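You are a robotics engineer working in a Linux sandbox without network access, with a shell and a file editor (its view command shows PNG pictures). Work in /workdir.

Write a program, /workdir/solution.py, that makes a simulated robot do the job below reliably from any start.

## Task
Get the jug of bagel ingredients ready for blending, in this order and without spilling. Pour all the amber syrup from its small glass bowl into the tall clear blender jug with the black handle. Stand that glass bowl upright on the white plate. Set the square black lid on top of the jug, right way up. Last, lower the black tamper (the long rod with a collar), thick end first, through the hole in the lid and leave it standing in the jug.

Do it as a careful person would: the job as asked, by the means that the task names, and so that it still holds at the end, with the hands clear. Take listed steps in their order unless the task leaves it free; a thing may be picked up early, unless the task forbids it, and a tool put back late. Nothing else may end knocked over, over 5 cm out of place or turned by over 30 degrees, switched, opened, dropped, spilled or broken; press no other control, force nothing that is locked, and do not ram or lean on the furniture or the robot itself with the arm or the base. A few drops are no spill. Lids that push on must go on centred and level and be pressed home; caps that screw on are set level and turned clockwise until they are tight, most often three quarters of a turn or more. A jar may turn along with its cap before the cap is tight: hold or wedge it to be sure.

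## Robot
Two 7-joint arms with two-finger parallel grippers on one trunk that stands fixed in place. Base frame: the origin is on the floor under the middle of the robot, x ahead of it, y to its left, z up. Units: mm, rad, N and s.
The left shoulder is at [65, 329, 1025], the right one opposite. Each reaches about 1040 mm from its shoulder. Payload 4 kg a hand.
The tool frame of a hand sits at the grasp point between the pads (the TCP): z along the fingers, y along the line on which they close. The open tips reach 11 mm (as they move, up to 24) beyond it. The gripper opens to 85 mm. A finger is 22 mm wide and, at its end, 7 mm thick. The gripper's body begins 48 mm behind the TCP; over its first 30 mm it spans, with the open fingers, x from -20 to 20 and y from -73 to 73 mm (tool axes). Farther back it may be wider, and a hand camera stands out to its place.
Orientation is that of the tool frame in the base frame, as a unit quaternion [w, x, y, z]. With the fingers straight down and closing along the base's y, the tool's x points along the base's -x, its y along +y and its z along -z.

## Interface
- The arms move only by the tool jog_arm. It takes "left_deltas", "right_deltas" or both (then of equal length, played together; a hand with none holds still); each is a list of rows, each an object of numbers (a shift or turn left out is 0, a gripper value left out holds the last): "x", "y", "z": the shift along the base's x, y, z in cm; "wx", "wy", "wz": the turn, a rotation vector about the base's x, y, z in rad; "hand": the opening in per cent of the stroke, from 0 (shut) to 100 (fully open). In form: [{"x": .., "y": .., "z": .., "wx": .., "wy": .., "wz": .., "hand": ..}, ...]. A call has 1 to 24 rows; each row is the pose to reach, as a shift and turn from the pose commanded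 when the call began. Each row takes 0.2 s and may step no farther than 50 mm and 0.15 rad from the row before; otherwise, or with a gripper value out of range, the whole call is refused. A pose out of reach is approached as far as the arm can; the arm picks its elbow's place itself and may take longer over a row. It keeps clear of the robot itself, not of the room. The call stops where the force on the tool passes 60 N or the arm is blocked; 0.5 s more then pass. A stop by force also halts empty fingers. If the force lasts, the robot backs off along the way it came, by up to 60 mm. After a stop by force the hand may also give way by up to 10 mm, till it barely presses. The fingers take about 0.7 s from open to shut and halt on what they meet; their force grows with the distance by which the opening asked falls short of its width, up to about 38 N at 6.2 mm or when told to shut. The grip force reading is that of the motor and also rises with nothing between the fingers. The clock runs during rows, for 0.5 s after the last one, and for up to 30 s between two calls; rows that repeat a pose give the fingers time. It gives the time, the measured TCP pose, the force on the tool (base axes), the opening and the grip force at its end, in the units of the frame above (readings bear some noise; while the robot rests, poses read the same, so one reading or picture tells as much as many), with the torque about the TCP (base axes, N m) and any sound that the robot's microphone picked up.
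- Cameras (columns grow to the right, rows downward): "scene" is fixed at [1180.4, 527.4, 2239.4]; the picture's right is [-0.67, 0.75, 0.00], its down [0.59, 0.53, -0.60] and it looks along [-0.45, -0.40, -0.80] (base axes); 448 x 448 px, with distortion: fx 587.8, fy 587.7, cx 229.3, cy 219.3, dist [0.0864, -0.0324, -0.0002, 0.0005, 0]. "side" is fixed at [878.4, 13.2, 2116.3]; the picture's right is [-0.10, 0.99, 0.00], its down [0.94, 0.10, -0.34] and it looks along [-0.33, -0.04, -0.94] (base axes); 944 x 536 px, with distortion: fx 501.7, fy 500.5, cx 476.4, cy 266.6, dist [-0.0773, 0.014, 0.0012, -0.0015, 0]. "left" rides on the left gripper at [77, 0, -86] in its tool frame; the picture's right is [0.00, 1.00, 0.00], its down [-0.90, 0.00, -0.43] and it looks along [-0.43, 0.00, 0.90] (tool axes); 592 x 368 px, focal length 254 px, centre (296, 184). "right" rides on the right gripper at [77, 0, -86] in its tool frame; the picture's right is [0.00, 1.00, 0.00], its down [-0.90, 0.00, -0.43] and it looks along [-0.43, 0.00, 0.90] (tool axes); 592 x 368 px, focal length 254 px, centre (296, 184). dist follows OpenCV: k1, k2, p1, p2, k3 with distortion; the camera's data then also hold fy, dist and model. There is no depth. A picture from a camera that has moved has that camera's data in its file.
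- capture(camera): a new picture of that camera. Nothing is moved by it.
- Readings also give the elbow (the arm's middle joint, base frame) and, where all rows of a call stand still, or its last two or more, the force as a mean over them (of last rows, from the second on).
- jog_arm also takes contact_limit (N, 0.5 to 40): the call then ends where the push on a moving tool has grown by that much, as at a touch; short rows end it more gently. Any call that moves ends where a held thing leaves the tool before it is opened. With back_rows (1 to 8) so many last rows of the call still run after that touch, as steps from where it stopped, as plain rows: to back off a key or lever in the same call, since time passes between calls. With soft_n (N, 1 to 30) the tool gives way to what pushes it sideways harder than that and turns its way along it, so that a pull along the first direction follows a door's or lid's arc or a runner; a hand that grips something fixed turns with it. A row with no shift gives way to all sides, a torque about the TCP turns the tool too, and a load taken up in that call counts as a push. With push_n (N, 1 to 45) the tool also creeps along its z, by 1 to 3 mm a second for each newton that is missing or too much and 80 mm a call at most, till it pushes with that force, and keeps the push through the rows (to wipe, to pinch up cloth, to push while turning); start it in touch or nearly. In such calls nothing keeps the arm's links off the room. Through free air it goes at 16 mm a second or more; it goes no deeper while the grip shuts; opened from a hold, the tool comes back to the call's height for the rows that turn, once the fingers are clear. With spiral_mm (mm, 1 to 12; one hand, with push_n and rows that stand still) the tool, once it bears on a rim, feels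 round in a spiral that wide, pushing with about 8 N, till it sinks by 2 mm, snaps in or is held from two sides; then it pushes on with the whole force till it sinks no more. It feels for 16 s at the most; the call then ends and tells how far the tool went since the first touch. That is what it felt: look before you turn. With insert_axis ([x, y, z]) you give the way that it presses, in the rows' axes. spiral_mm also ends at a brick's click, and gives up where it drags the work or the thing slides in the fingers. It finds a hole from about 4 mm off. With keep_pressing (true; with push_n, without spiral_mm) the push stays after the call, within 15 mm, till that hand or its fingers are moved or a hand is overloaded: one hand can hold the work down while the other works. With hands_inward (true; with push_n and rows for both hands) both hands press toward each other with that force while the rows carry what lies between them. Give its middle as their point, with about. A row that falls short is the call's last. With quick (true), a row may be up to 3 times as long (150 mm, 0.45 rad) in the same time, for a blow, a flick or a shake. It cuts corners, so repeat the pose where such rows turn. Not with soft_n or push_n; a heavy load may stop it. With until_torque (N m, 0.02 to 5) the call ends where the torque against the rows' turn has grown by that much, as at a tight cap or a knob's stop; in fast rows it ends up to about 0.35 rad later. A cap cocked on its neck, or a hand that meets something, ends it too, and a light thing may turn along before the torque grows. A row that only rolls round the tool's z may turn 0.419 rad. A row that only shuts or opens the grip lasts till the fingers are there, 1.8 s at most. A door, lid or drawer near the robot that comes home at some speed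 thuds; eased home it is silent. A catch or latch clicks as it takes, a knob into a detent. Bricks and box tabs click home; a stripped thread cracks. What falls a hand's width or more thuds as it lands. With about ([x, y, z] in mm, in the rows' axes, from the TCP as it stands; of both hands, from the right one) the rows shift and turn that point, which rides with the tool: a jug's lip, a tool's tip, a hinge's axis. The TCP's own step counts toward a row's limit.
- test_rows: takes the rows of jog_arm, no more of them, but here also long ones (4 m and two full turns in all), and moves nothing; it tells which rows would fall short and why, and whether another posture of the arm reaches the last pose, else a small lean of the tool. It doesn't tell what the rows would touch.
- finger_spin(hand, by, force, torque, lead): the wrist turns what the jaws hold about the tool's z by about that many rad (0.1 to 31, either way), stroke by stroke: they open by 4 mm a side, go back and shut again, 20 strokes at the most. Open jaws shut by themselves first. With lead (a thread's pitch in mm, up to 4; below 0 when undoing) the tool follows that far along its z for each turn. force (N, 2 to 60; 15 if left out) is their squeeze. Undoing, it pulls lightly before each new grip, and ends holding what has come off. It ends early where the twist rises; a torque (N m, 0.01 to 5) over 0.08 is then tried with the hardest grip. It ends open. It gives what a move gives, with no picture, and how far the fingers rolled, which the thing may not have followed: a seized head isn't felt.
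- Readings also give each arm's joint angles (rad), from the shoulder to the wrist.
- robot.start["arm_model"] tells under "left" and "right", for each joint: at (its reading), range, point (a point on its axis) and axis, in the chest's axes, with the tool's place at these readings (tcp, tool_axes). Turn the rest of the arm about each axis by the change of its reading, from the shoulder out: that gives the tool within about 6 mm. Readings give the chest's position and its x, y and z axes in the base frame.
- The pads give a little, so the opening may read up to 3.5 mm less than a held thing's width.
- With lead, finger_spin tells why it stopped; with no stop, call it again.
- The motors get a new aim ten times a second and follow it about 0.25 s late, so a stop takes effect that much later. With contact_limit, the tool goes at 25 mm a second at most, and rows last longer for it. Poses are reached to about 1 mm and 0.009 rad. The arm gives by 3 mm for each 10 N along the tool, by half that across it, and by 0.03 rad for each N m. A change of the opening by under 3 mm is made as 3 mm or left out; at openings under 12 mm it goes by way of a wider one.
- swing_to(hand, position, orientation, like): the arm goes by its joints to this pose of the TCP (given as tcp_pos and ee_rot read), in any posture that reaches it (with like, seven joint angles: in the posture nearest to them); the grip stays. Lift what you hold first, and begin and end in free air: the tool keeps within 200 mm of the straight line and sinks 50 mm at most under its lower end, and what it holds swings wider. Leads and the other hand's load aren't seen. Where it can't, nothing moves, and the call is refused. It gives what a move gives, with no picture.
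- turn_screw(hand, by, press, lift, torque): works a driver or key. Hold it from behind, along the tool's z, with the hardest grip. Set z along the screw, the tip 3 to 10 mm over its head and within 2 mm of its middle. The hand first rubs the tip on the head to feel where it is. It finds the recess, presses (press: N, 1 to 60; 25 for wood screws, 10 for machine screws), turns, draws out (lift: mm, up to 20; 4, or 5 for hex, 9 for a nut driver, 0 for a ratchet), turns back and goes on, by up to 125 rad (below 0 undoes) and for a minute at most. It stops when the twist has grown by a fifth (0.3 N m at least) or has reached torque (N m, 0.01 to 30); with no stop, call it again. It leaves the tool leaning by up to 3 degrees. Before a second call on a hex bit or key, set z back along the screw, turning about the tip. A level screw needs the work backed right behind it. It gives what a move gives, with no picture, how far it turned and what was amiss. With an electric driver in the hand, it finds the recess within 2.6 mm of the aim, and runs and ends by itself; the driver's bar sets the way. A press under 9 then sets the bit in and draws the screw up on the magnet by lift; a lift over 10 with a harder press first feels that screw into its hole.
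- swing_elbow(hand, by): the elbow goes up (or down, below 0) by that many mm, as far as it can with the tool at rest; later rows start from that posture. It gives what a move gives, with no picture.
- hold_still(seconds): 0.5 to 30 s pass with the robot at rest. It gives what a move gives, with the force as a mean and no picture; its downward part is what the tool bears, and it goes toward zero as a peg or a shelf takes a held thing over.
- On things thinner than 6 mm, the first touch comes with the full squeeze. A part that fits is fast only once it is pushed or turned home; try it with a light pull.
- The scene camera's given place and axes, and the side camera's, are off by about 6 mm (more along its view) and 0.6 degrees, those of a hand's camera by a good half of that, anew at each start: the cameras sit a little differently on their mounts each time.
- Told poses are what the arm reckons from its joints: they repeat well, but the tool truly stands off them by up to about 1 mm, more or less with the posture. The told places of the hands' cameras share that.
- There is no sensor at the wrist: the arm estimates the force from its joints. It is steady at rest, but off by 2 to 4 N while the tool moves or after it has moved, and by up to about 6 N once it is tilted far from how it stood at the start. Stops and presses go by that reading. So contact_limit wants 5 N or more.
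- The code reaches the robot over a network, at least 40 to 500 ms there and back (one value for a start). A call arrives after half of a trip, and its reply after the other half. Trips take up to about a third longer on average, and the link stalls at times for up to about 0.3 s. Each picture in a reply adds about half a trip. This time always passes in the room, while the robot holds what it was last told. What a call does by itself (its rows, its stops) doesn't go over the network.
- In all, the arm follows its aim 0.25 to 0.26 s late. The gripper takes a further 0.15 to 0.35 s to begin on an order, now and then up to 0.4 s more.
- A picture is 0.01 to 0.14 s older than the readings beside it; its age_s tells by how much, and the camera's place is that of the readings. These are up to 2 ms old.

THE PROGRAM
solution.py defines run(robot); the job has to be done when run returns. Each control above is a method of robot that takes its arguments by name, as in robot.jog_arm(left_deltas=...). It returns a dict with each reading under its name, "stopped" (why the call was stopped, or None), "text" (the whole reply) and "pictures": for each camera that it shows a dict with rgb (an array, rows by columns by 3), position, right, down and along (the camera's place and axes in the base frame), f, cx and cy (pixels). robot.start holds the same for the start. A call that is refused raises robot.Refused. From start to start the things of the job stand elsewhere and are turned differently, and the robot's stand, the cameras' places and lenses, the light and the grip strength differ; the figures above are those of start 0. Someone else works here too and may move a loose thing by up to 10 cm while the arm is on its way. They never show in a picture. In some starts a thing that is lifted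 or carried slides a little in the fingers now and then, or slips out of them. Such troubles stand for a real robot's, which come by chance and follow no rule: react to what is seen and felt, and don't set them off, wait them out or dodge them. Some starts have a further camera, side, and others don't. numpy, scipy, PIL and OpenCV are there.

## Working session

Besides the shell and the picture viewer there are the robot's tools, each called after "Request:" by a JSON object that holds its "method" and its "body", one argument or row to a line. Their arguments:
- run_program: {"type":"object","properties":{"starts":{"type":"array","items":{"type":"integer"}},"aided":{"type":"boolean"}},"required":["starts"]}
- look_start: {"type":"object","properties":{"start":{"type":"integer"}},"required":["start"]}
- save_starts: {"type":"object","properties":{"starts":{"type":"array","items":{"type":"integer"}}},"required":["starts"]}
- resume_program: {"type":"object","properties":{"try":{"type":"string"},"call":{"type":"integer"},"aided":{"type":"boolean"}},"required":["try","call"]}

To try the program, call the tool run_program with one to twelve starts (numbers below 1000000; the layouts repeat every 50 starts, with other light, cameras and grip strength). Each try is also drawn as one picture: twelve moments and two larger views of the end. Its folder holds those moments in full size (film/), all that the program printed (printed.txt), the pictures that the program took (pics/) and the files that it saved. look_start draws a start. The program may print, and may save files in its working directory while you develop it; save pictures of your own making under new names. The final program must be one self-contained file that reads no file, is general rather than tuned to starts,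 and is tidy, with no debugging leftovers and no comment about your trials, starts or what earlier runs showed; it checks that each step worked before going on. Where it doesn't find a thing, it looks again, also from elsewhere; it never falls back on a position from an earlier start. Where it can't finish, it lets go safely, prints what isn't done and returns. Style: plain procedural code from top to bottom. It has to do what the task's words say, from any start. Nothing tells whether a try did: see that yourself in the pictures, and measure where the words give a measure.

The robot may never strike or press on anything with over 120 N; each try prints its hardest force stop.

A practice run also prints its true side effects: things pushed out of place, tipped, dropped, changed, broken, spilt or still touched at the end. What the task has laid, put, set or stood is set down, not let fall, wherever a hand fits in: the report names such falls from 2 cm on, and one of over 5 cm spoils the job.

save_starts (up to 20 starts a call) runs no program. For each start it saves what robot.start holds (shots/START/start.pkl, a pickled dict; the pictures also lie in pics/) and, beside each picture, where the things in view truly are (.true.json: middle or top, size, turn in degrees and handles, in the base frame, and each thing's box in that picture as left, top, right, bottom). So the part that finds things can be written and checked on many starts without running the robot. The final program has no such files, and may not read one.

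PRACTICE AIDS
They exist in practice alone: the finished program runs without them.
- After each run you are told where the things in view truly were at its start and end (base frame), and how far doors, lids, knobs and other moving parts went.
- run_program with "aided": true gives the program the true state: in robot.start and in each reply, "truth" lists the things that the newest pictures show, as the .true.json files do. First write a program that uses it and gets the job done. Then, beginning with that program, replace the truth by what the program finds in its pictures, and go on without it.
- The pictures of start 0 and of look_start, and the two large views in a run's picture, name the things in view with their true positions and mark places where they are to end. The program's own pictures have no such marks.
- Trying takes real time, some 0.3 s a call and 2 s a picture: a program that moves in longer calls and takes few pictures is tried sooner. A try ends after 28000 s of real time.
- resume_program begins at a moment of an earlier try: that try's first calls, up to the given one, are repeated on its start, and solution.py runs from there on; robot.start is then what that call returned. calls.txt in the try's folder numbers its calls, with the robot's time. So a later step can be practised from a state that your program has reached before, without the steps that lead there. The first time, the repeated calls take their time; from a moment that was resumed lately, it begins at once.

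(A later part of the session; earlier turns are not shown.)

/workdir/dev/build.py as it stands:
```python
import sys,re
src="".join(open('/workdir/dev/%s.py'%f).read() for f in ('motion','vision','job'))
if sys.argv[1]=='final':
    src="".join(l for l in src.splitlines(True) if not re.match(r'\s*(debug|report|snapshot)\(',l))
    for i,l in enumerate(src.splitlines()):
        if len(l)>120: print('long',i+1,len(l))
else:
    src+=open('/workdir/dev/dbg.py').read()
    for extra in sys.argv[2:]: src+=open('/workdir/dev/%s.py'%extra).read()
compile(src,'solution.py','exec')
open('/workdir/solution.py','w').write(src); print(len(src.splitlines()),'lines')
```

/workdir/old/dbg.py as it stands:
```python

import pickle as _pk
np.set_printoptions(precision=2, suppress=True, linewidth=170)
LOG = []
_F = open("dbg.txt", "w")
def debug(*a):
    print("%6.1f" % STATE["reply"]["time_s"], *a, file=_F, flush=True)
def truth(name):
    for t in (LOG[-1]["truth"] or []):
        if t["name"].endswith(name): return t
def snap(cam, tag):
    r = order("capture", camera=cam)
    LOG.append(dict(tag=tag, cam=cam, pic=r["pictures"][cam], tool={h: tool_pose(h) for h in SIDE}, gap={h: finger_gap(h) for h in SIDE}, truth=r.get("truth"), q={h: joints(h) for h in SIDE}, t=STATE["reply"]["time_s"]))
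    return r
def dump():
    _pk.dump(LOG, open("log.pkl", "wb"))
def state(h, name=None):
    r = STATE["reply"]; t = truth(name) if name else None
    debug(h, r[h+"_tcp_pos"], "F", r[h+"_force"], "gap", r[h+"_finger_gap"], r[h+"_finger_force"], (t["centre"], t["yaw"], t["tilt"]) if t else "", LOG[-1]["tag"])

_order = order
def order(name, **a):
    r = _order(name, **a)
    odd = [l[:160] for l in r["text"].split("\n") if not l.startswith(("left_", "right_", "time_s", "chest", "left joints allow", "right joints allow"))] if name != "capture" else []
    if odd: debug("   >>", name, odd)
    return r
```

```bash
cd /workdir; head -c 29000 dev/job.py
```

```text
# ---------------------------------------------------------------- keeping track of the things

SURE, GOOD, LIKELY = 0.85, 0.65, 0.5  # shares of a thing's outline that lie on edges
RESTING = [15, 15, 1e-6, 1e-6, 1e-6, 0.2]  # how a fit may move a thing that stands on something,
GRIPPED = [5, 1, 5, 0.025, 0.15, 0.025]  # one that can slide between the pads
SETTLED = [4, 4, 4, 0.05, 0.05, 0.05]  # and one that was let go
EASY_POSTURE = [-0.3, -0.27, 0.05, 1.6, -0.55, 1.35, 0.9]


def on_jug(name):
    return name in WORLD and WORLD[name][2, 3] > COUNTER + 70


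def footing(name, pose):
    """The point under the middle of a thing that rests in a pose."""
    return (pose @ inverse(SHAPES[name]["rest"]))[:3, 3]


def around(name, pose):
    """Corners of the part of the worktop to which a thing may have been moved from a pose."""
    return footing(name, pose)[:2] - 150, footing(name, pose)[:2] + 150


def shape_of(name):
    """A thing's shape as it shows now: the lid gives in the grip and sinks into the jug, the bowl runs empty."""
    shape = SHAPES[name]
    if name == "lid" == HELD.get("name"):
        squeeze = np.diag([1, min(finger_gap(HELD["hand"]) / shape["width"], 1), 1, 1])
        return dict(shape, bodies=[apply(inverse(HELD["grip"]) @ squeeze @ HELD["grip"], b) for b in shape["bodies"]])
    if name == "lid" and on_jug(name):
        return dict(shape, sunk=24)
    if name == "bowl" and STATE["poured"]:
        return dict(shape, bodies=[BOWL_GLASS], look="greenish")
    return shape


def best_fit(name, views, guesses, frame, spread):
    """Fits a thing from the first guess and, unless that fits well, from the others. Gives its pose and share."""
    views = [hide_others(view, name, guesses[0]) for view in views]
    pose, share = fit_pose(views, guesses[0], shape_of(name), frame, spread, 4)
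    for guess in guesses:
        if share < SURE:
            other, other_share = fit_pose(views, guess, shape_of(name), frame, spread, 12)
            pose, share = (other, other_share) if other_share > share + 0.08 else (pose, share)
    report("fit", name, pose, share, views)
    return pose, share


def fit_resting(name, views, guess):
    return best_fit(name, views, [guess], shift(footing(name, guess)), RESTING)


def recognise(name, views, corners):
    """Searches a part of the worktop for a thing. Gives the best fitting pose and its share."""
    fits = [(None, 0.0)]
    for score, guess in search([hide_others(view, name) for view in views], shape_of(name), *corners):
        if score > 0.1 and fits[-1][1] < GOOD:
            debug("  candidate", name, score)
            fits.append(fit_resting(name, views, guess))
    return max(fits, key=lambda fit: fit[1])


def note(name, pose):
    """Records where a thing stands. What is on the jug goes along with it."""
    for rider in [rider for rider in WORLD if name == "jug" and on_jug(rider)]:
        WORLD[rider] = pose @ inverse(WORLD["jug"]) @ WORLD[rider]
    WORLD[name] = pose


def viewpoints(point, distance, yaws, pitches):
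    """Goals from which the hand camera sees a point a little beyond the fingers."""
    goals = []
    for yaw in yaws:
        for pitch in pitches:
            T = aimed(point, yaw, pitch)
            sight = T[:3, :3] @ [-np.sin(0.3), 0, np.cos(0.3)]
            goals.append([shift(-distance * sight - T[:3, :3] @ CAMERA_AT) @ T])
    return goals


def overlook(hand):
    """Takes an empty hand to where it sees its half of the worktop, in a posture far from all joint ends."""
    side = SIDE[hand]
    goals = [[aimed([420 - 40 * k, (310 + 40 * k) * side, 1280], -0.5 * side, 0.75)] for k in range(3)]
    travel(hand, goals, opening=85, surcharge=lambda index, q: 3 * index)
    if np.abs(joints(hand) - EASY_POSTURE).max() > 0.9:
        try:
            order("swing_to", hand=hand, position=STATE["reply"][hand + "_tcp_pos"],
                  orientation=STATE["reply"][hand + "_ee_rot"], like=EASY_POSTURE)
            debug("swung", hand, joints(hand))
        except STATE["robot"].Refused:
            pass


def watch(hand, height, pitch):
    """Takes an empty hand to where it sees the jug from its side, with a given height in mid view."""
    yaws = -SIDE[hand] * np.array([0.5, 0.8, 1.1, 1.4])
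    goals = viewpoints(apply(WORLD["jug"], height * Z), 380, yaws, [pitch, pitch + 0.15])
    if finger_gap(hand) < 80 or min(apart(tool_pose(hand), goal[0]) for goal in goals) > 25:
        travel(hand, goals, opening=85, surcharge=lambda index, q: 1.5 * (3 - index // 2) + index % 2)


def look_closer(name, camera, hands):
    """Takes a hand's camera to the spots where a fixed camera suggests a thing. Gives its pose and share."""
    for _, guess in search([hide_others(look(camera), name)], shape_of(name), *WORKTOP, count=3):
        spot = footing(name, guess)
        hand = max(hands, key=lambda hand: SIDE[hand] * spot[1])
        try:
            travel(hand, viewpoints(spot, 480, bearing(spot - shoulder(hand)) + np.array([-0.5, 0, 0.5]), [0.75, 1]))
        except NoWay:
            continue
        pose, share = recognise(name, [look(hand)], around(name, guess))
        if share >= LIKELY:
            return pose, share
    return None, 0.0


def find(name, views=None):
    """Searches for a thing from above, first near its last place, then wherever the fixed cameras suggest."""
    empty = [hand for hand in SIDE if hand != HELD.get("hand")]
    if views is None:
        for hand in empty:
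            overlook(hand)
        views = [look(hand) for hand in SIDE]
    if on_jug(name):
        WORLD[name] = shift([*WORLD[name][:2, 3], COUNTER]) @ SHAPES[name]["rest"]
    pose, share = recognise(name, views, around(name, WORLD[name])) if name in WORLD else (None, 0.0)
    if share < LIKELY:
        pose, share = recognise(name, views, WORKTOP)
    for camera in STATE["robot"].start["pictures"]:
        if share < LIKELY and camera not in SIDE:
            pose, share = look_closer(name, camera, empty)
    if share < LIKELY:
        raise Stuck("the %s is nowhere to be seen" % name)
    debug("found", name, footing(name, pose), share)
    note(name, pose)


def stayed(name, views, tolerance):
    """Looks for a thing on the worktop till it is found. Tells whether it is still where it was taken to be."""
    before = WORLD[name]
    pose, share = fit_resting(name, views, before)
    if share < GOOD:
        other, other_share = recognise(name, views, around(name, before))
        pose, share = (other, other_share) if other_share > share + 0.15 else (pose, share)
    if share < LIKELY:
        find(name)
        return False
    note(name, pose)
    return apart(before, pose) <= tolerance


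def see_grip(views):
    """Measures how the held thing sits in the fingers. Tells whether the views show it."""
    tool = tool_pose(HELD["hand"])
    slides = [turn(angle * Y) for angle in (0, 0.2, -0.2, 0.4, -0.4)] + [shift(14 * v) for v in (X, -X, Z)]
    pose, share = best_fit(HELD["name"], views, [tool @ slide @ HELD["grip"] for slide in slides], tool, GRIPPED)
    if share >= LIKELY:
        HELD["grip"] = inverse(tool) @ pose
    return share >= LIKELY


def see_settled(name):
    """Looks with both hand cameras at a thing that was let go on the jug. Tells whether it is there."""
    guesses = [raised(WORLD[name], height) for height in (0, 12, -12)]
    frame = WORLD[name] @ shift(SHAPES[name]["balls"][:, :3].mean(axis=0))
    views = [look(hand) for hand in SIDE]
    pose, share = best_fit(name, views, guesses, frame, SETTLED)
    if share >= LIKELY:
        WORLD[name] = pose
    return share >= LIKELY


def survey():
    """Calibrates each hand camera on the worktop and finds all the things."""
    last = []
    for hand, side in SIDE.items():
        views = [make_view(hand, STATE["robot"].start["pictures"][hand])]
        stations = [[[aimed([440, 345 * side, 1160], 0, 0.3) @ turn(roll * Z)] for roll in (-1.5, 1.5)],
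                    [[aimed([430, 345 * side, 1130], 0, 0.65)]]]
        for goals in stations:
            travel(hand, goals, opening=85)
            views.append(look(hand))
        overlook(hand)
        views.append(look(hand))
        mount, matches = fit_mount(views)
        debug("mount", hand, mount[:3], np.degrees(mount[3:]), matches)
        if matches < 60:
            raise Stuck("the %s camera cannot be calibrated on the worktop" % hand)
        STATE["mount"][hand] = mount
        last.append(remounted(views[-1], mount))
    for name in SHAPES:
        find(name, last)


# ---------------------------------------------------------------- picking up and setting down

def hand_for(name):
    if HELD.get("name") == name:
        return HELD["hand"]
    return "left" if footing(name, WORLD[name])[1] > 0 else "right"


def lift_clear(hand):
    """Lifts the held thing, and takes it away from the jug where that stands close by."""
    balls = load_balls(HELD["name"], held_pose())
    gaps = [room_left(ball[None, :3], ball[3], posts_of("jug")) for ball in balls]
    away = unit((balls[np.argmin(gaps), :3] - WORLD["jug"][:3, 3]) * [1, 1, 0] + 1e-6)
    aside = shift(away * (0 if on_jug(HELD["name"]) else np.clip(35 - min(gaps), 0, 70)))
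    start = tool_pose(hand)
    follow(hand, [raised(start, 12), aside @ raised(start, 25), aside @ raised(start, 60)], 0.3)


def pick_up(hand, name, grasps, opening, next_poses=None):
    """Takes a thing by one of the grasps: pairs of a turn that leaves it alike and a tool pose in its frame.

    Of next_poses, to which it may be carried afterwards, at least one must then be in reach."""
    def carrying_cost(index, q):
        spin, grasp = grasps[index]
        start = raised(WORLD[name] @ spin @ grasp, 60)
        q, _ = solve(hand, q[None], start[None], 6)
        goals = [[pose @ grasp] for pose in next_poses]
        return plan(hand, start, q[0], goals, obstacles([name]), load_balls(name, inverse(grasp)))[1].min()

    for _ in range(6):
        goals = [[backed(WORLD[name] @ spin @ grasp, back) for back in (110, 75, 40, 15)] for spin, grasp in grasps]
        skip = [name, "jug"] if on_jug(name) else [name]
        spin, grasp = grasps[travel(hand, goals, skip, opening=opening, surcharge=next_poses and carrying_cost)]
        if not on_jug(name):
            if not stayed(name, [look(hand)], 20):
                continue
            follow(hand, [backed(WORLD[name] @ spin @ grasp, 55)], 0.5)
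            if not stayed(name, [look(hand)], 6):
                follow(hand, [backed(tool_pose(hand), 50)], 0.5)
                continue
        target = WORLD[name] @ spin @ grasp
        follow(hand, [backed(target, 40)], 0.4)
        for _ in range(2):
            if apart(tool_pose(hand), target) > 3:
                follow(hand, [target], 0.1, contact_limit=7)
        if apart(tool_pose(hand), target) < 6 and is_gripped(name, set_fingers(hand, 0)):
            HELD.update(hand=hand, name=name, grip=inverse(tool_pose(hand)) @ WORLD[name] @ spin)
            debug("gripped", name, finger_gap(hand), STATE["reply"][hand + "_finger_force"])
            lift_clear(hand)
            see_grip([look(hand)])
            return
        set_fingers(hand, opening)
        follow(hand, [backed(target, 100)], 0.4)
    raise Stuck("the %s cannot be gripped" % name)


def line_up(hand, places, place_stayed, far, near):
    """Brings the held thing over one of the places, first far and then near above it, measuring both afresh
    until they are in line. Gives that place, or None where it has to be tried again."""
    if not place_stayed([look(OTHER[hand])], 40):
        return None
    k = travel(hand, [[tool_for(raised(place, far))] for place in places()], pace=0.6)
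    for _ in range(5):
        views = [look(camera) for camera in SIDE]
        if not see_grip(views) or not place_stayed(views, 20):
            break
        place = places()[k]
        level = held_pose()[2, 3] - place[2, 3]
        debug("off", (inverse(place) @ held_pose())[:3, 3], np.degrees(turn_vector(inverse(place) @ held_pose())))
        if level < near + 8 and apart(held_pose(), raised(place, level)) < 3.5:
            return place
        follow(hand, [tool_for(raised(place, max(level, near + 8))), tool_for(raised(place, near))], 0.25)
    follow(hand, [raised(tool_pose(hand), 25)], 0.3)
    return None


def lower(hand, place, slack):
    """Lowers the held thing onto a place till it goes no deeper. Tells whether it is then within slack above it."""
    above = held_pose()[2, 3] - place[2, 3]
    follow(hand, [tool_for(raised(place, above))], 0.2)
    for _ in range(4):
        follow(hand, [raised(tool_pose(hand), -above - 8)], 0.11 if above > 50 else 0.05, contact_limit=6)
        before, above = above, held_pose()[2, 3] - place[2, 3]
        debug("lowered", above, STATE["reply"][hand + "_force"])
        if above < 2 or before - above < 2:
            break
    return above < slack


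def release(hand, opening, back=90):
    """Opens the fingers and draws them away from the thing."""
    WORLD[HELD["name"]] = held_pose()
    HELD.clear()
    set_fingers(hand, opening)
    follow(hand, [backed(tool_pose(hand), back)], 0.4)


# ---------------------------------------------------------------- the bowl

BOWL_OPENING = 32
# Tilts of the bowl in degrees, each with the place of its lip: beside and above the middle of the jug's mouth.
POUR = [(8, 36, 72), (22, 18, 66), (40, -2, 56), (60, -8, 44), (80, -8, 36), (100, -8, 34), (118, -8, 38)]


def hold_bowl():
    """Pinches the bowl's wall, with the pads leaning as it does. Gives the hand."""
    hand = hand_for("bowl")
    if not HELD:
        wall = shift([0, -39.5 * SIDE[hand], 47])
        grasp = wall @ turn(0.11 * SIDE[hand] * X) @ aimed([-5, 0, 5], 0, 0.75)
        WORLD["bowl"] = shift(WORLD["bowl"][:3, 3])
        pick_up(hand, "bowl", [(turn(yaw * SIDE[hand] * Z), grasp) for yaw in np.arange(-1.8, 1.0, 0.3)], BOWL_OPENING)
    return hand


def pouring_path(hand, yaw):
    """Tool poses that tip the held bowl about its lip, over the middle of the jug."""
    side = SIDE[hand]
    mouth = shift(apply(WORLD["jug"], JUG_HEIGHT * Z)) @ turn(yaw * Z)
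    return [tool_for(mouth @ shift([0, side * beside, above]) @ turn(-side * np.radians(tilt) * X)
                     @ shift([0, -side * BOWL_RADIUS, -BOWL_HEIGHT])) for tilt, beside, above in POUR]


def syrup_left(view):
    """The share of the held bowl's bottom that looks amber."""
    pixels = project(view, apply(held_pose(), np.concatenate([ring(radius, 6) for radius in (4, 9, 14, 19)])))
    return sample(view["amber"], pixels)[sample(view["free"], pixels) > 0].sum() / len(pixels)


def over_plate(hand):
    """Brings the held bowl level over the plate. Gives its pose to be, in the plate's frame, and a view."""
    for _ in range(4):
        towards = bearing(WORLD["plate"][:3, 3] - shoulder(hand))
        spots = [0 * X] + [-26 * heading(towards + angle) for angle in (0, 1.6, -1.6)]
        stands = [shift(spot + PLATE_FLOOR * Z) @ turn(yaw * Z) for spot in spots
                  for yaw in towards + np.arange(-0.9, 1.3, 0.3)]
        WORLD["plate"] = shift(WORLD["plate"][:3, 3])
        goals = [[tool_for(raised(WORLD["plate"] @ stand, height)) for height in (100, 60, 25)] for stand in stands]
        stand = stands[travel(hand, goals, ["plate"], 0.6, surcharge=lambda index, q: 8 * stands[index][:2, 3].any())]
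        view = look(hand)
        see_grip([view])
        if stayed("plate", [view], 30):
            return stand, view
    raise Stuck("the plate does not stay in place")


def pour_syrup():
    watch(OTHER[hand_for("bowl")], 210, 1.3)
    hand = hold_bowl()
    for _ in range(6):
        watch(OTHER[hand], 210, 1.3)
        if not stayed("jug", [look(OTHER[hand])], 40):
            continue
        yaws = bearing(WORLD["jug"][:3, 3] - shoulder(hand)) + np.arange(-0.75, 0.8, 0.15)
        yaw = yaws[travel(hand, [pouring_path(hand, yaw) for yaw in yaws], pace=0.5)]
        see_grip([look(hand)])
        if not stayed("jug", [look(OTHER[hand])], 25):
            continue
        path = pouring_path(hand, yaw)
        follow(hand, path[:2], 0.3)
        if not stayed("jug", [look(OTHER[hand])], 12):
            follow(hand, path[:1], 0.3)
            continue
        follow(hand, path[2:], 0.3)
        STATE["poured"] = True
        order("hold_still", seconds=25)
        feel_grip()
        snapshot(hand)
        reached = np.argmin([apart(tool_pose(hand), T) for T in path])
        follow(hand, path[reached::-1], 0.5)
        left = syrup_left(over_plate(hand)[1])
        debug("syrup left", left)
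        if left < 0.15:
            return
    raise Stuck("the bowl could not be emptied into the jug")


def bowl_stands(hand):
    """Looks for the bowl that was let go. Tells whether it stands upright on the plate."""
    for _ in range(2):
        pose, share = fit_resting("bowl", [look(hand)], shift([*WORLD["bowl"][:2, 3], COUNTER + PLATE_FLOOR]))
        if share >= LIKELY:
            WORLD["bowl"] = pose
            return np.linalg.norm(pose[:2, 3] - WORLD["plate"][:2, 3]) < 45
        follow(hand, [raised(tool_pose(hand), 40)], 0.4)
    find("bowl")
    return np.linalg.norm(WORLD["bowl"][:2, 3] - WORLD["plate"][:2, 3]) < 45


def stand_bowl():
    for _ in range(5):
        hand = hold_bowl()
        stand, _ = over_plate(hand)
        follow(hand, [tool_for(raised(WORLD["plate"] @ stand, 35))], 0.4)
        view = look(hand)
        see_grip([view])
        if not stayed("plate", [view], 15):
            continue
        stand = shift(WORLD["plate"][:3, 3]) @ stand
        follow(hand, [tool_for(raised(stand, 14))], 0.2)
        if not lower(hand, stand, 8):
            follow(hand, [raised(tool_pose(hand), 60)], 0.4)
            continue
        release(hand, BOWL_OPENING)
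        if bowl_stands(hand):
            return
    raise Stuck("the bowl does not come to rest on the plate")


# ---------------------------------------------------------------- the lid

LID_OPENING = 60


def lid_seats():
    return [WORLD["jug"] @ shift((JUG_HEIGHT - LID_SINKS) * Z) @ CORNERWISE @ turn(k * np.pi / 2 * Z) for k in range(4)]


def lid_is_seated():
    """Tells whether the lid sits in the jug's rim. Where it is not on the jug, it is searched for."""
    if not see_settled("lid"):
        find("lid")
        return False
    offset = min((inverse(seat) @ WORLD["lid"] for seat in lid_seats()), key=lambda T: apart(T, np.eye(4)))
    debug("lid seat", offset[:3, 3], np.degrees(turn_vector(offset)))
    return np.linalg.norm(offset[:2, 3]) < 9 and offset[2, 3] < 4 and tilt_of(offset) < 0.11


def seat_lid(hand):
    """Lowers the held lid into the jug's rim. Where it catches, it is tried again a little aside."""
    asides = [0 * X, 2.5 * X, -2.5 * X, 2.5 * Y, -2.5 * Y]
    for _ in range(10):
        watch(OTHER[hand], 250, 1.3)
        seat = line_up(hand, lid_seats, lambda views, tolerance: stayed("jug", views, tolerance), 42, 22)
        if seat is not None:
            if lower(hand, shift(asides[0]) @ seat, 6):
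                return
            asides.append(asides.pop(0))
            follow(hand, [raised(tool_pose(hand), 25)], 0.3)
    raise Stuck("the lid does not go into the rim")


def fit_lid():
    grasps = [(turn(half * Z), aimed([4.5 - 10 * pitch, 43 * side, LID_HEIGHT - 18 + 25 * pitch], 0, pitch))
              for half in (0, np.pi) for side in (1, -1) for pitch in (0.45, 0.6, 0.75)]
    hand = hand_for("lid")
    for tries in range(4):
        if on_jug("lid") and lid_is_seated():
            return
        if tries < 3:
            hand = hand if on_jug("lid") else hand_for("lid")
            watch(OTHER[hand], 250, 1.3)
            pick_up(hand, "lid", grasps, LID_OPENING, [raised(seat, 42) for seat in lid_seats()])
            seat_lid(hand)
            release(hand, LID_OPENING)
    raise Stuck("the lid does not sit in the rim")


# ---------------------------------------------------------------- the tamper

TAMPER_OPENING = 62


def lid_hole():
    """The middle of the lid's hole, level with its top."""
    return apply(WORLD["lid"], 40 * Z) + (LID_HEIGHT - 40) * Z


def lid_stayed(views, tolerance):
    """Tells whether the lid on the jug is where it was. Where it isn't seen there, the jug is searched for."""
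    before = WORLD["lid"]
    pose, share = fit_resting("lid", views, before)
    if share < LIKELY:
        find("jug")
        return False
    note("jug", pose @ inverse(before) @ WORLD["jug"])
    return apart(before, pose) <= tolerance


def tamper_is_in():
    """Tells whether the tamper stands in the lid's hole. Where it is not on the jug, it is searched for."""
    if not see_settled("tamper"):
        find("tamper")
        return False
    offset = apply(WORLD["tamper"], COLLAR_AT * Z) - lid_hole()
    debug("tamper seat", offset, np.degrees(tilt_of(WORLD["tamper"])))
    return np.linalg.norm(offset) < 14 and tilt_of(WORLD["tamper"]) < 0.2


def hold_tamper(hand):
    """Takes the tamper by its handle and turns it upright, thick end down, away from the jug."""
    grasp = aimed(224 * Z, 0, np.pi / 2 - 0.4)
    spins = [turn(angle * Z) for angle in np.arange(0, 2 * np.pi, 0.2)]
    pick_up(hand, "tamper", [(spin, grasp) for spin in spins if (WORLD["tamper"] @ spin @ grasp)[2, 2] < -0.72],
            TAMPER_OPENING)
    follow(hand, [raised(tool_pose(hand), 40)], 0.4)
    spots = block((480, 560, 640), SIDE[hand] * np.array([300, 400]), (COUNTER + 130, COUNTER + 250))
    travel(hand, [[tool_for(shift(spot) @ turn(yaw * Z))] for spot in spots for yaw in (-0.5, 0, 0.5)], pace=0.5)
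    see_grip([look(hand)])


def feed_tamper(hand):
    """Lowers the held tamper through the lid's hole till its collar rests on the lid."""
    def stands():
        yaws = bearing(lid_hole() - shoulder(hand)) + np.arange(-0.6, 0.7, 0.3)
        return [shift(lid_hole()) @ turn(yaw * Z) for yaw in yaws]

    for _ in range(6):
        watch(OTHER[hand], 340, 1.5)
        stand = line_up(hand, stands, lid_stayed, 40, 12)
        if stand is not None:
            if lower(hand, raised(stand, -COLLAR_AT), 10):
                return
            follow(hand, [raised(tool_pose(hand), stand[2, 3] + 40 - held_pose()[2, 3])], 0.3)
    raise Stuck("the tamper does not go through the lid")


def insert_tamper():
    for tries in range(3):
        if on_jug("tamper") and tamper_is_in():
            return
        if tries < 2 and not on_jug("tamper"):
            hand = hand_for("tamper")
            watch(OTHER[hand], 340, 1.5)
            hold_tamper(hand)
            feed_tamper(hand)
            release(hand, TAMPER_OPENING + 8, 100)
    raise Stuck("the tamper does not stand in the jug")


# ---------------------------------------------------------------- the job

def recover():
    """Finds out where a thing has gone that slipped out of the fingers."""
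    hand, name, pose = HELD["hand"], HELD["name"], held_pose()
    HELD.clear()
    set_fingers(hand, 60)
    follow(hand, [backed(tool_pose(hand), 60)], 0.4)
    if name != "bowl" and np.linalg.norm(pose[:2, 3] - WORLD["jug"][:2, 3]) < 40:
        fallen = pose[2, 3] - (lid_seats()[0][2, 3] if name == "lid" else lid_hole()[2] - COLLAR_AT)
        WORLD[name] = raised(pose, -fallen)
    else:
        middle = apply(pose, SHAPES[name]["balls"][:, :3].mean(axis=0))
        WORLD[name] = shift([*(middle - footing(name, WORLD[name]))[:2], 0]) @ WORLD[name]
        find(name)


def let_go():
    """Sets a held thing back where it was picked up."""
    if HELD:
        hand, name = HELD["hand"], HELD["name"]
        places = [WORLD[name] @ turn(angle * Z) for angle in np.arange(0, 6.2, np.pi if name == "lid" else np.pi / 8)]
        place = places[travel(hand, [[tool_for(raised(place, 50))] for place in places], pace=0.5)]
        see_grip([look(hand)])
        if lower(hand, place, 15):
            release(hand, SHAPES[name]["width"] + 24)


def clear_hands():
    for hand in SIDE:
        overlook(hand)


def run(robot):
    STATE.update(robot=robot, reply=robot.start, mount={}, poured=False,
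                 arm={hand: arm_model(robot.start, hand) for hand in SIDE})
    WORLD.clear()
    HELD.clear()
    steps = [(survey, "finding the things"), (pour_syrup, "pouring the syrup"),
             (stand_bowl, "standing the bowl on the plate"), (fit_lid, "setting the lid on the jug"),
             (insert_tamper, "lowering the tamper through the lid"), (clear_hands, "drawing the hands well back")]
    slips = 0
    try:
        while steps:
            try:
                debug("==", steps[0][1])
                steps[0][0]()
                steps.pop(0)
            except Slipped as slip:
                debug("SLIP", slip, held_pose()[:3, 3])
                slips += 1
                if slips > 6:
                    HELD.clear()
                    raise
                recover()
        print("Done.")
    except (Stuck, robot.Refused) as trouble:
        print("Not done: %s (%s)." % (", ".join(words for _, words in steps), trouble))
        try:
            let_go()
        except (Stuck, robot.Refused) as trouble:
            print("The thing in hand could not be set down (%s)." % trouble)
```

```bash
cd /workdir; cat dev/dbg.py; cat dev/d.sh; cat dev/rep.py; cat dev/x3.py; python dev/build.py dev; ls runs
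```

```text
import pickle as _pk, time as _tm, traceback as _tb
np.set_printoptions(precision=2, suppress=True, linewidth=200)
LOG, REPORTS, _TRUTH, _N = [], [], {}, [0]
_F = open("dbg.txt", "w")
_CENTRE = {"jug": [25, 0, 144.5], "lid": [0, 0, 32], "bowl": [0, 0, 25], "plate": [0, 0, 10], "tamper": [0, 0, 147.5]}
def debug(*a):
    a = [x[:18] if isinstance(x, str) and x.startswith("stopped in") else round(float(x), 2) if isinstance(x, float) else x for x in a]
    print("%6.1f #%d" % (STATE["reply"]["time_s"], _N[0]), *a, file=_F, flush=True)
def _state():
    return dict(reply={k: v for k, v in STATE["reply"].items() if k not in ("pictures", "text")}, mount=dict(STATE["mount"]), poured=STATE.get("poured"), world=dict(WORLD), held=dict(HELD))
def report(kind, name, pose, share, views):
    t = _TRUTH.get(name)
    c = apply(pose, _CENTRE[name])
    extra = ""
    if t and STATE["reply"]["time_s"] - t[0] < 8:
        t = t[1]
        extra = "e%s t%.0f/%s" % ((c - t["centre"]).round(1), np.degrees(tilt_of(pose)), t["tilt"])
        if name in ("jug", "lid"):
            extra += " y%.1f" % ((np.degrees(bearing(pose[:3, 0])) + 135 * (name == "jug") - t["yaw"] + 90) % 180 - 90)
    debug(name, c.round(0), "%.2f" % share, [v.get("index") for v in views], extra)
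    REPORTS.append(dict(kind=kind, name=name, pose=pose, share=share, views=[v.get("index") for v in views], n=_N[0], **_state()))
def snapshot(hand):
    look(hand)
_order, _make_view, _run = order, make_view, run
def order(name, **a):
    _N[0] += 1
    r = _order(name, **a)
    for t in r.get("truth") or []:
        k = t["name"].split()[-1]
        if "size" in t and t["name"] in ("glass syrup bowl", "blender jug", "side plate", "blender lid", "blender tamper"):
            old = _TRUTH.get(k)
            if old and k != HELD.get("name") and np.linalg.norm(np.array(old[1]["centre"]) - t["centre"]) > 4:
                debug("   TRUE MOVE", k, old[1]["centre"], t["centre"], t["yaw"], t["tilt"])
            _TRUTH[k] = (STATE["reply"]["time_s"], t)
    odd = [l[:200] for l in r["text"].split("\n") if not l.startswith(("left_", "right_", "time_s", "chest", "left joints allow", "right joints allow"))] if name != "capture" else []
    odd = [l[:22] + l[l.find(":"):][:45] if l.startswith("stopped in") else l for l in odd]
    if odd: debug("   >>", name, odd)
    return r
def make_view(camera, picture):
    v = _make_view(camera, picture)
    v["index"] = len(LOG)
    LOG.append(dict(cam=camera, pic=picture, n=_N[0], truth={k: t[1] for k, t in _TRUTH.items()}, **_state()))
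    return v
def run(robot):
    t = _tm.process_time()
    try:
        _run(robot)
    except Exception:
        print(_tb.format_exc())
    debug("end, cpu %.0f" % (_tm.process_time() - t))
    _pk.dump(dict(log=LOG, reports=REPORTS, arm=STATE["arm"]), open("log.pkl", "wb"))
# d.sh run start [from-pattern] [n lines]
f=$(ls -d /workdir/runs/$(printf %03d $1)_start$2)/dbg.txt
sed -n "/${3:-pouring}/,\$p" $f | grep -v candidate | sed 's/  */ /g; s/\[ /[/g; s/ \]/]/g' | cut -c1-150 | head -${4:-200}
# rep.py cols crop run/start/name:view,name:view ... 
exec(open('/workdir/dev/lab2.py').read())
crop=int(sys.argv[2]); ims=[]
for a in sys.argv[3:]:
  run,start,ks=a.split('/'); D=load(int(run),start)
  for k in ks.split(','):
    n,i=k.split(':'); i=int(i)
    if n=='raw':
        im=D['log'][i]['pic']['rgb'][...,::-1]; f=crop/max(im.shape); ims.append(cv2.resize(im,None,fx=f,fy=f,interpolation=cv2.INTER_AREA)); continue
    r=[r for r in D['reports'] if r['name']==n and i in r['views']][-1]
    ims.append(showrep(D,r,crop)[r['views'].index(i)])
mont(ims,'/workdir/v/a.png',int(sys.argv[1]))
def run(robot):
    s=_pk.load(open('/workdir/shots/1/start.pkl','rb')) if 0 else None
    STATE.update(robot=robot, reply=robot.start, mount={})
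    def show(tag):
        r=order("capture",camera="left")
        t=[t for t in r["truth"] if t["name"] in("blender lid","blender jug")]
        print(tag,[(x["centre"],x["yaw"],x["tilt"],x["foot_top_z"]) for x in t],STATE["reply"]["right_tcp_pos"],STATE["reply"]["right_force"],[l for l in STATE["reply"]["text"].split("\n") if "sound" in l or "hear" in l])
    show("start")
    yaw=bearing(tool_pose("right")[:3,2]); print(yaw); T=aimed([583-6,-59,1244+16+40],yaw,0.6)
    follow("right",[raised(tool_pose("right"),20),T],0.5,85)
    follow("right",[raised(T,-30)],0.2)
    show("above")
    if apart(tool_pose("right"),raised(T,-30))>8: return
    for f in (12,3,3,3):
        order("jog_arm",right_deltas=[{"z":-f/20},{"z":-f/10},{"z":-f/10},{"z":-f/10}]); show("push %d"%f)
    follow("right",[T],0.3); show("off")
    order("hold_still",seconds=3); show("later")
1390 lines
003_start2
004_start2
005_start2
006_start2
007_start2
008_start2
009_start0
009_start1
009_start10
009_start12
009_start3
009_start5
009_start6
009_start7
010_start1
010_start12
010_start15
010_start19
010_start23
010_start30
010_start34
010_start8
011_start1
012_start0
012_start2
012_start3
012_start4
012_start5
012_start6
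012_start7
012_start8
013_start1
014_start1
015_start1
016_start1
```

Request:
{"method": "run_program", "body": {
  "starts": [0,2,3,4,6],
  "aided": true
}}

```text
start 0: the program ran to its end; ended at 250 s after 110 calls; force stops 0; side effects: none; picture: runs/017_start0/film.png
truly, at the start (base frame, mm): glass syrup bowl middle [618.0, 162.0, 935.0], turned 173.0 degrees; blender jug middle [601.0, -29.0, 1055.0], turned 143.0 degrees; side plate middle [830.0, 170.0, 920.0], turned -90.0 degrees; blender lid middle [675.0, -261.0, 942.0], turned -91.0 degrees; blender tamper middle [805.0, -207.0, 944.0], turned -142.0 degrees
truly, at the end (base frame, mm): glass syrup bowl middle [830.0, 168.0, 941.0], turned 174.0 degrees; blender jug middle [601.0, -29.0, 1055.0], turned 143.0 degrees; side plate middle [830.0, 170.0, 920.0], turned -90.0 degrees; blender lid middle [575.0, -30.0, 1214.0], turned -128.0 degrees; blender tamper middle [575.0, -31.0, 1204.0], turned -13.0 degrees
truly, parts that move: baking unit top drawer slides from 0 (shut) to 380 (open) mm: 0 at the start, 0 to 0 on the way, 0 at the end; kitchen scale tare button slides from 0 (shut) to 2 (open) mm: -0 at the start, -0 to -0 on the way, -0 at the end
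Done.

start 2: the program ran to its end; ended at 259 s after 110 calls; force stops 0; side effects: none; picture: runs/017_start2/film.png
truly, at the start (base frame, mm): glass syrup bowl middle [607.0, 295.0, 935.0], turned 151.0 degrees; blender jug middle [581.0, -22.0, 1055.0], turned -170.0 degrees; side plate middle [830.0, 170.0, 920.0], turned -90.0 degrees; blender lid middle [587.0, -289.0, 942.0], turned 62.0 degrees; blender tamper middle [805.0, -207.0, 944.0], turned -142.0 degrees
truly, at the end (base frame, mm): glass syrup bowl middle [829.0, 168.0, 941.0], turned 136.0 degrees; blender jug middle [581.0, -22.0, 1055.0], turned -170.0 degrees; side plate middle [830.0, 170.0, 920.0], turned -90.0 degrees; blender lid middle [565.0, -46.0, 1214.0], turned 9.0 degrees; blender tamper middle [566.0, -46.0, 1203.0], turned -14.0 degrees
truly, parts that move: baking unit top drawer slides from 0 (shut) to 380 (open) mm: 0 at the start, 0 to 0 on the way, 0 at the end; kitchen scale tare button slides from 0 (shut) to 2 (open) mm: -0 at the start, -0 to -0 on the way, -0 at the end; bowl cupboard drawer slides from 0 (shut) to 380 (open) mm: 0 at the start, 0 to 0 on the way, 0 at the end
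Done.

start 3: the program ran to its end; ended at 256 s after 106 calls; force stops 0; side effects: none; picture: runs/017_start3/film.png
truly, at the start (base frame, mm): glass syrup bowl middle [651.0, 424.0, 935.0], turned -120.0 degrees; blender jug middle [609.0, -27.0, 1055.0], turned 173.0 degrees; side plate middle [830.0, 170.0, 920.0], turned -90.0 degrees; blender lid middle [585.0, -334.0, 942.0], turned 163.0 degrees; blender tamper middle [805.0, -207.0, 944.0], turned -142.0 degrees
truly, at the end (base frame, mm): glass syrup bowl middle [830.0, 168.0, 941.0], turned -154.0 degrees; blender jug middle [609.0, -28.0, 1055.0], turned 173.0 degrees; side plate middle [830.0, 170.0, 920.0], turned -90.0 degrees; blender lid middle [591.0, -41.0, 1212.0], turned 172.0 degrees; blender tamper middle [589.0, -44.0, 1201.0], turned -20.0 degrees
truly, parts that move: baking unit top drawer slides from 0 (shut) to 380 (open) mm: 0 at the start, 0 to 0 on the way, 0 at the end; kitchen scale tare button slides from 0 (shut) to 2 (open) mm: -0 at the start, -0 to -0 on the way, -0 at the end
Done.

start 4: the program ran to its end; ended at 222 s after 105 calls; force stops 0; side effects: none; picture: runs/017_start4/film.png
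truly, at the start (base frame, mm): glass syrup bowl middle [635.0, 231.0, 935.0], turned 126.0 degrees; blender jug middle [588.0, 14.0, 1055.0], turned 90.0 degrees; side plate middle [830.0, 270.0, 920.0], turned -90.0 degrees; blender lid middle [606.0, -288.0, 942.0], turned 112.0 degrees; blender tamper middle [805.0, -107.0, 944.0], turned -142.0 degrees
truly, at the end (base frame, mm): glass syrup bowl middle [831.0, 268.0, 941.0], turned 136.0 degrees; blender jug middle [588.0, 14.0, 1055.0], turned 90.0 degrees; side plate middle [830.0, 270.0, 920.0], turned -90.0 degrees; blender lid middle [572.0, 35.0, 1212.0], turned 180.0 degrees; blender tamper middle [570.0, 31.0, 1202.0], turned -8.0 degrees
truly, parts that move: kitchen scale tare button slides from 0 (shut) to 2 (open) mm: -0 at the start, -0 to -0 on the way, -0 at the end; baking unit top drawer slides from 0 (shut) to 380 (open) mm: 0 at the start, 0 to 0 on the way, 0 at the end; bowl cupboard drawer slides from 0 (shut) to 380 (open) mm: 0 at the start, 0 to 0 on the way, 0 at the end
Done.

start 6: the program ran to its end; ended at 243 s after 115 calls; force stops 0; side effects: none; picture: runs/017_start6/film.png
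truly, at the start (base frame, mm): glass syrup bowl middle [536.0, 256.0, 935.0], turned 147.0 degrees; blender jug middle [589.0, 90.0, 1055.0], turned 178.0 degrees; side plate middle [780.0, 320.0, 920.0], turned -90.0 degrees; blender lid middle [544.0, -199.0, 942.0], turned 169.0 degrees; blender tamper middle [755.0, -57.0, 944.0], turned -142.0 degrees; kitchen scale tare button middle [724.0, -475.0, 929.0], slid to -0.0 (shut 0.0, open 2.0)
truly, at the end (base frame, mm): glass syrup bowl middle [782.0, 319.0, 941.0], turned 163.0 degrees; blender jug middle [589.0, 90.0, 1055.0], turned 178.0 degrees; side plate middle [780.0, 320.0, 920.0], turned -90.0 degrees; blender lid middle [572.0, 75.0, 1212.0], turned 177.0 degrees; blender tamper middle [569.0, 75.0, 1201.0], turned -6.0 degrees
truly, parts that move: kitchen scale tare button slides from 0 (shut) to 2 (open) mm: -0 at the start, -0 to -0 on the way, -0 at the end
Done.
```

View /workdir/runs/017_start0/film.png

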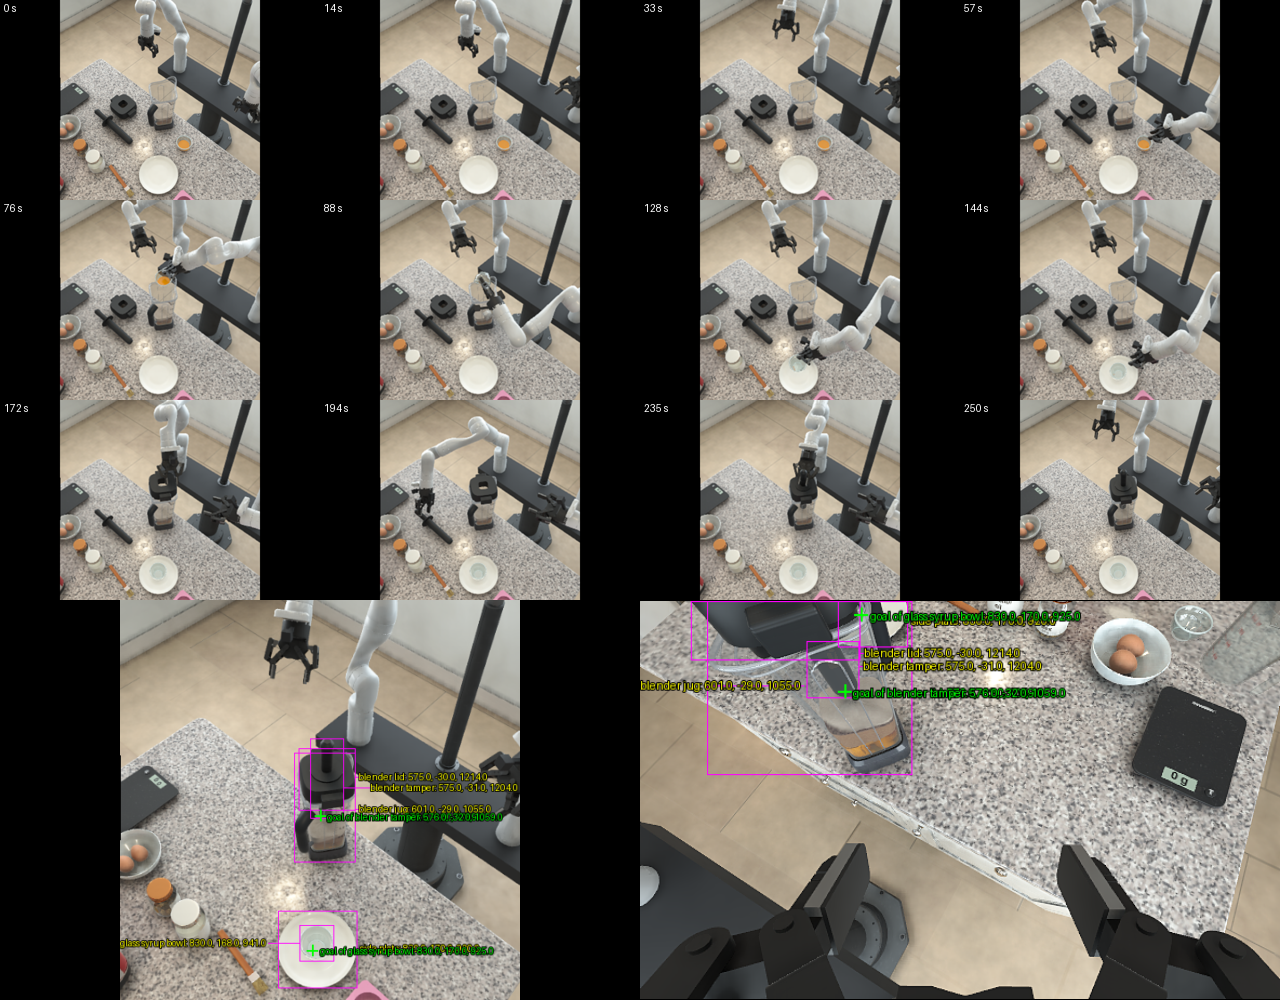

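```bash
cd /workdir; bash dev/d.sh 17 0 finding 200
```

```text
 0.0 #0 == finding the things
 0.0 #0 travel left 1 1.6 1 2 [440. 345. 1160.]
 3.7 #2 travel left 0 2.0 1 1 [430. 345. 1130.]
 7.6 #4 travel left 0 1.0 3 3 [420. 310. 1280.]
 13.7 #6 swung left [-0.28 -0.28 0.1 1.61 -0.55 1.32 0.89]
 13.7 #7 mount left [-2.27 2.39 4.61] [-0.05 0.18 -0.1] 733
 13.7 #7 travel right 0 1.5 1 2 [440. -345. 1160.]
 19.3 #9 travel right 0 2.1 1 1 [430. -345. 1130.]
 23.2 #11 travel right 0 1.0 3 3 [420. -310. 1280.]
 32.6 #13 swung right [-0.3 -0.28 0.09 1.6 -0.56 1.33 0.9]
 32.6 #14 mount right [-0.96 -0.11 -0.87] [-0.29 -0.13 -0.27] 705
 32.6 #14 jug [601. -29. 1054.] 0.82 [3, 7] e[-0.4 0.3 -0.5] t0/0 y-0.2
 32.6 #14 found jug [575.85 -32.07 910.] 0.82
 32.6 #14 lid [674. -261. 942.] 0.85 [3, 7] e[-0.7 0. 0.] t0/0 y0.0
 32.6 #14 found lid [674.25 -260.97 910.] 0.85
 32.6 #14 tamper [805. -205. 944.] 0.80 [3, 7] e[-0.1 1.6 -0.] t83/83
 32.6 #14 found tamper [804.92 -205.39 910.] 0.8
 32.6 #14 bowl [618. 162. 935.] 1.00 [3, 7] e[-0.3 0.2 -0.] t0/0
 32.6 #14 found bowl [617.68 162.17 910.] 1.0
 32.6 #14 plate [829. 170. 920.] 0.99 [3, 7] e[-0.7 -0.4 0.] t0/0
 32.6 #14 found plate [829.3 169.61 910.] 0.99
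 32.6 #14 == pouring the syrup
 32.6 #14 travel right 4 3.1 6 8 [459.05 -261.54 1228.12]
 51.1 #15 travel left 2 1.8 6 10 [543.13 219. 1041.97]
 53.8 #17 bowl [618. 162. 935.] 1.00 [8] e[-0.1 -0.3 -0.] t0/0
 55.8 #19 bowl [618. 162. 935.] 1.00 [9] e[-0.1 -0.1 0.] t0/0
 62.2 #22 gripped bowl 7.6 38.1
 64.3 #24 bowl [616. 160. 995.] 1.00 [10] e[-0.3 0.2 0.2] t1/0
 64.3 #25 jug [600. -29. 1054.] 0.89 [11] e[-0.5 -0.4 -0.5] t0/0 y0.5
 64.3 #25 travel left 2 9.5 10 11 [535.13 -48.88 1282.98]
 72.9 #28 bowl [567. -39. 1252.] 0.60 [12] e[-0.7 0.5 0.3] t8/8
 72.9 #29 jug [600. -29. 1054.] 0.89 [13] e[-0.5 -0.3 -0.5] t0/0 y0.5
 76.2 #31 jug [600. -29. 1055.] 0.90 [14] e[-0.7 -0.1 -0.5] t0/0 y0.3
 122.0 #37 travel left 0 5.1 17 32 [793.4 157.27 1068.06]
 128.3 #39 bowl [829. 167. 1042.] 0.95 [16] e[-1.6 0.3 2.] t4/3
 128.3 #39 plate [828. 169. 920.] 0.75 [16] e[-1.6 -1.4 0.] t0/0
 128.3 #39 syrup left 0.0
 128.3 #39 == standing the bowl on the plate
 128.3 #39 travel left 0 3.3 18 32 [793.1 155.46 1068.23]
 130.2 #41 bowl [828. 169. 1040.] 0.88 [17] e[-1.7 0.5 1.3] t1/1
 130.2 #41 plate [828. 169. 920.] 0.95 [17] e[-1.7 -1.5 0.] t0/0
 132.4 #43 bowl [829. 168. 978.] 0.88 [18] e[-0.6 0.4 0.9] t1/1
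 132.4 #43 plate [829. 168. 920.] 0.88 [18] e[-0.9 -1.9 0.] t0/0
 138.5 #46 >> jog_arm ['stopped in row 12 (lef: the force on the tool changed by as much as']
 139.8 #47 short left stopped in row 12 [5.15 -1.04 -6.39]
 139.8 #47 lowered 0.95 [-0.5, -1.1, 1.0]
 144.0 #50 bowl [829. 167. 942.] 0.71 [19] e[-0.9 -0.6 1.] t0/0
 144.0 #50 == setting the lid on the jug
 144.0 #50 travel left 6 1.2 8 8 [531.82 221.04 1268.12]
 147.1 #51 travel right 2 11.1 5 12 [629.93 -338.21 1055.24]
 150.2 #53 lid [675. -261. 942.] 0.93 [20] e[-0.3 0.1 0.] t0/0 y0.1
 152.2 #55 lid [675. -261. 942.] 0.95 [21] e[-0.4 0.4 0.] t0/0 y-0.0
 158.6 #58 gripped lid 26.5 35.6
 161.3 #60 lid [675. -259. 998.] 0.99 [22] e[-0.4 0.9 -0.7] t1/1 y0.3
 161.3 #61 jug [601. -28. 1055.] 0.91 [23] e[-0.4 0.5 -0.5] t0/0 y-1.0
 161.3 #61 travel right 0 13.4 1 4 [539.15 -7.9 1294.71]
 169.2 #65 lid [575. -33. 1260.] 0.95 [24, 25] e[-0.8 -0.1 1.8] t0/1 y0.7
 169.2 #65 jug [601. -29. 1054.] 0.92 [24, 25] e[-0.3 0.5 -0.5] t0/0 y-1.1
 169.2 #65 off [-1.45 -0.43 43.8] [0.09 -0.27 0.74]
 172.1 #68 lid [576. -32. 1239.] 0.97 [26, 27] e[0.1 0.6 0.9] t0/0 y0.5
 172.1 #68 jug [601. -29. 1054.] 0.92 [26, 27] e[-0.4 0.5 -0.5] t0/0 y-1.1
 172.1 #68 off [-0.57 -0.56 22.9] [0.42 0.14 -0.44]
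 177.6 #70 >> jog_arm ['stopped in row 15 (rig: the force on the tool changed by as much as']
 178.9 #71 short right stopped in row 15 [5.33 -0.75 -5.43]
 178.9 #71 lowered -0.52 [-2.8, 0.6, 1.0]
 183.0 #75 lid [574. -30. 1215.] 0.94 [28, 29] e[-1. 0.1 0.8] t1/1 y0.3
 183.0 #75 lid seat [0.49 2.08 -1.16] [-0.69 -0.53 0.43]
 183.0 #75 == lowering the tamper through the lid
 183.0 #75 travel left 6 0.8 6 8 [529.23 238.3 1304.81]
 185.3 #76 travel right 3 3.0 2 8 [749.19 -314.23 1041.74]
 190.2 #78 tamper [805. -206. 944.] 0.86 [30] e[0.3 1.1 0.] t83/83
 192.3 #80 tamper [805. -206. 944.] 0.91 [31] e[0.1 0.7 0.] t83/83
 199.0 #83 gripped tamper 28.4 37.7
 201.0 #85 tamper [806. -208. 1003.] 0.96 [32] e[0.7 -0.6 0.1] t83/83
 203.0 #86 travel right 34 1.9 36 36 [640.22 -399.38 1383.99]
 211.0 #89 tamper [638. -401. 1307.] 0.91 [33] e[-0.9 -0.9 -0.1] t1/0
 211.0 #90 lid [574. -29. 1215.] 0.55 [34] e[-0.8 0.6 0.8] t1/1 y1.9
 211.0 #90 travel right 2 1.9 5 5 [574.97 -28.57 1511.34]
 217.2 #93 tamper [575. -27. 1435.] 0.93 [35, 36] e[0.1 -0.2 0.7] t1/1
 217.2 #93 lid [574. -30. 1215.] 0.53 [35, 36] e[-0.8 0.4 0.8] t1/1 y1.6
 217.2 #93 off [3.35 2.86 40.41] [0.51 -0.47 0.58]
 219.8 #96 tamper [573. -31. 1406.] 0.91 [37, 38] e[0.4 -0.8 0.2] t1/0
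 219.8 #96 lid [574. -30. 1215.] 0.53 [37, 38] e[-0.8 0.4 0.8] t1/1 y1.7
 219.8 #96 off [-2.27 -1.74 11.85] [-0.4 0.4 0.14]
 221.9 #99 tamper [575. -29. 1406.] 0.93 [39, 40] e[-0.1 -0.6 0.3] t0/0
 221.9 #99 lid [574. -30. 1215.] 0.53 [39, 40] e[-0.9 0.4 0.8] t1/1 y1.7
 221.9 #99 off [1.56 1.5 11.98] [0.42 -0.1 -0.19]
 234.5 #102 >> jog_arm ['stopped in row 24 (rig: the force on the tool changed by as much as']
 235.8 #103 short right stopped in row 24 [8.45 -0.38 -3.85]
 235.8 #103 lowered 0.89 [-3.9, 0.9, -0.4]
 240.2 #107 tamper [575. -31. 1204.] 0.85 [41, 42] e[-0.2 0.3 0.1] t1/1
 240.2 #107 tamper seat [0.24 -0.87 0.74] 0.78
 240.2 #107 == drawing the hands well back
 240.2 #107 travel left 0 1.5 3 3 [420. 310. 1280.]
 243.8 #108 travel right 0 1.1 3 3 [420. -310. 1280.]
 250.0 #110 swung right [-0.28 -0.28 0.1 1.6 -0.55 1.32 0.89]
 250.0 #110 end, cpu 25
```

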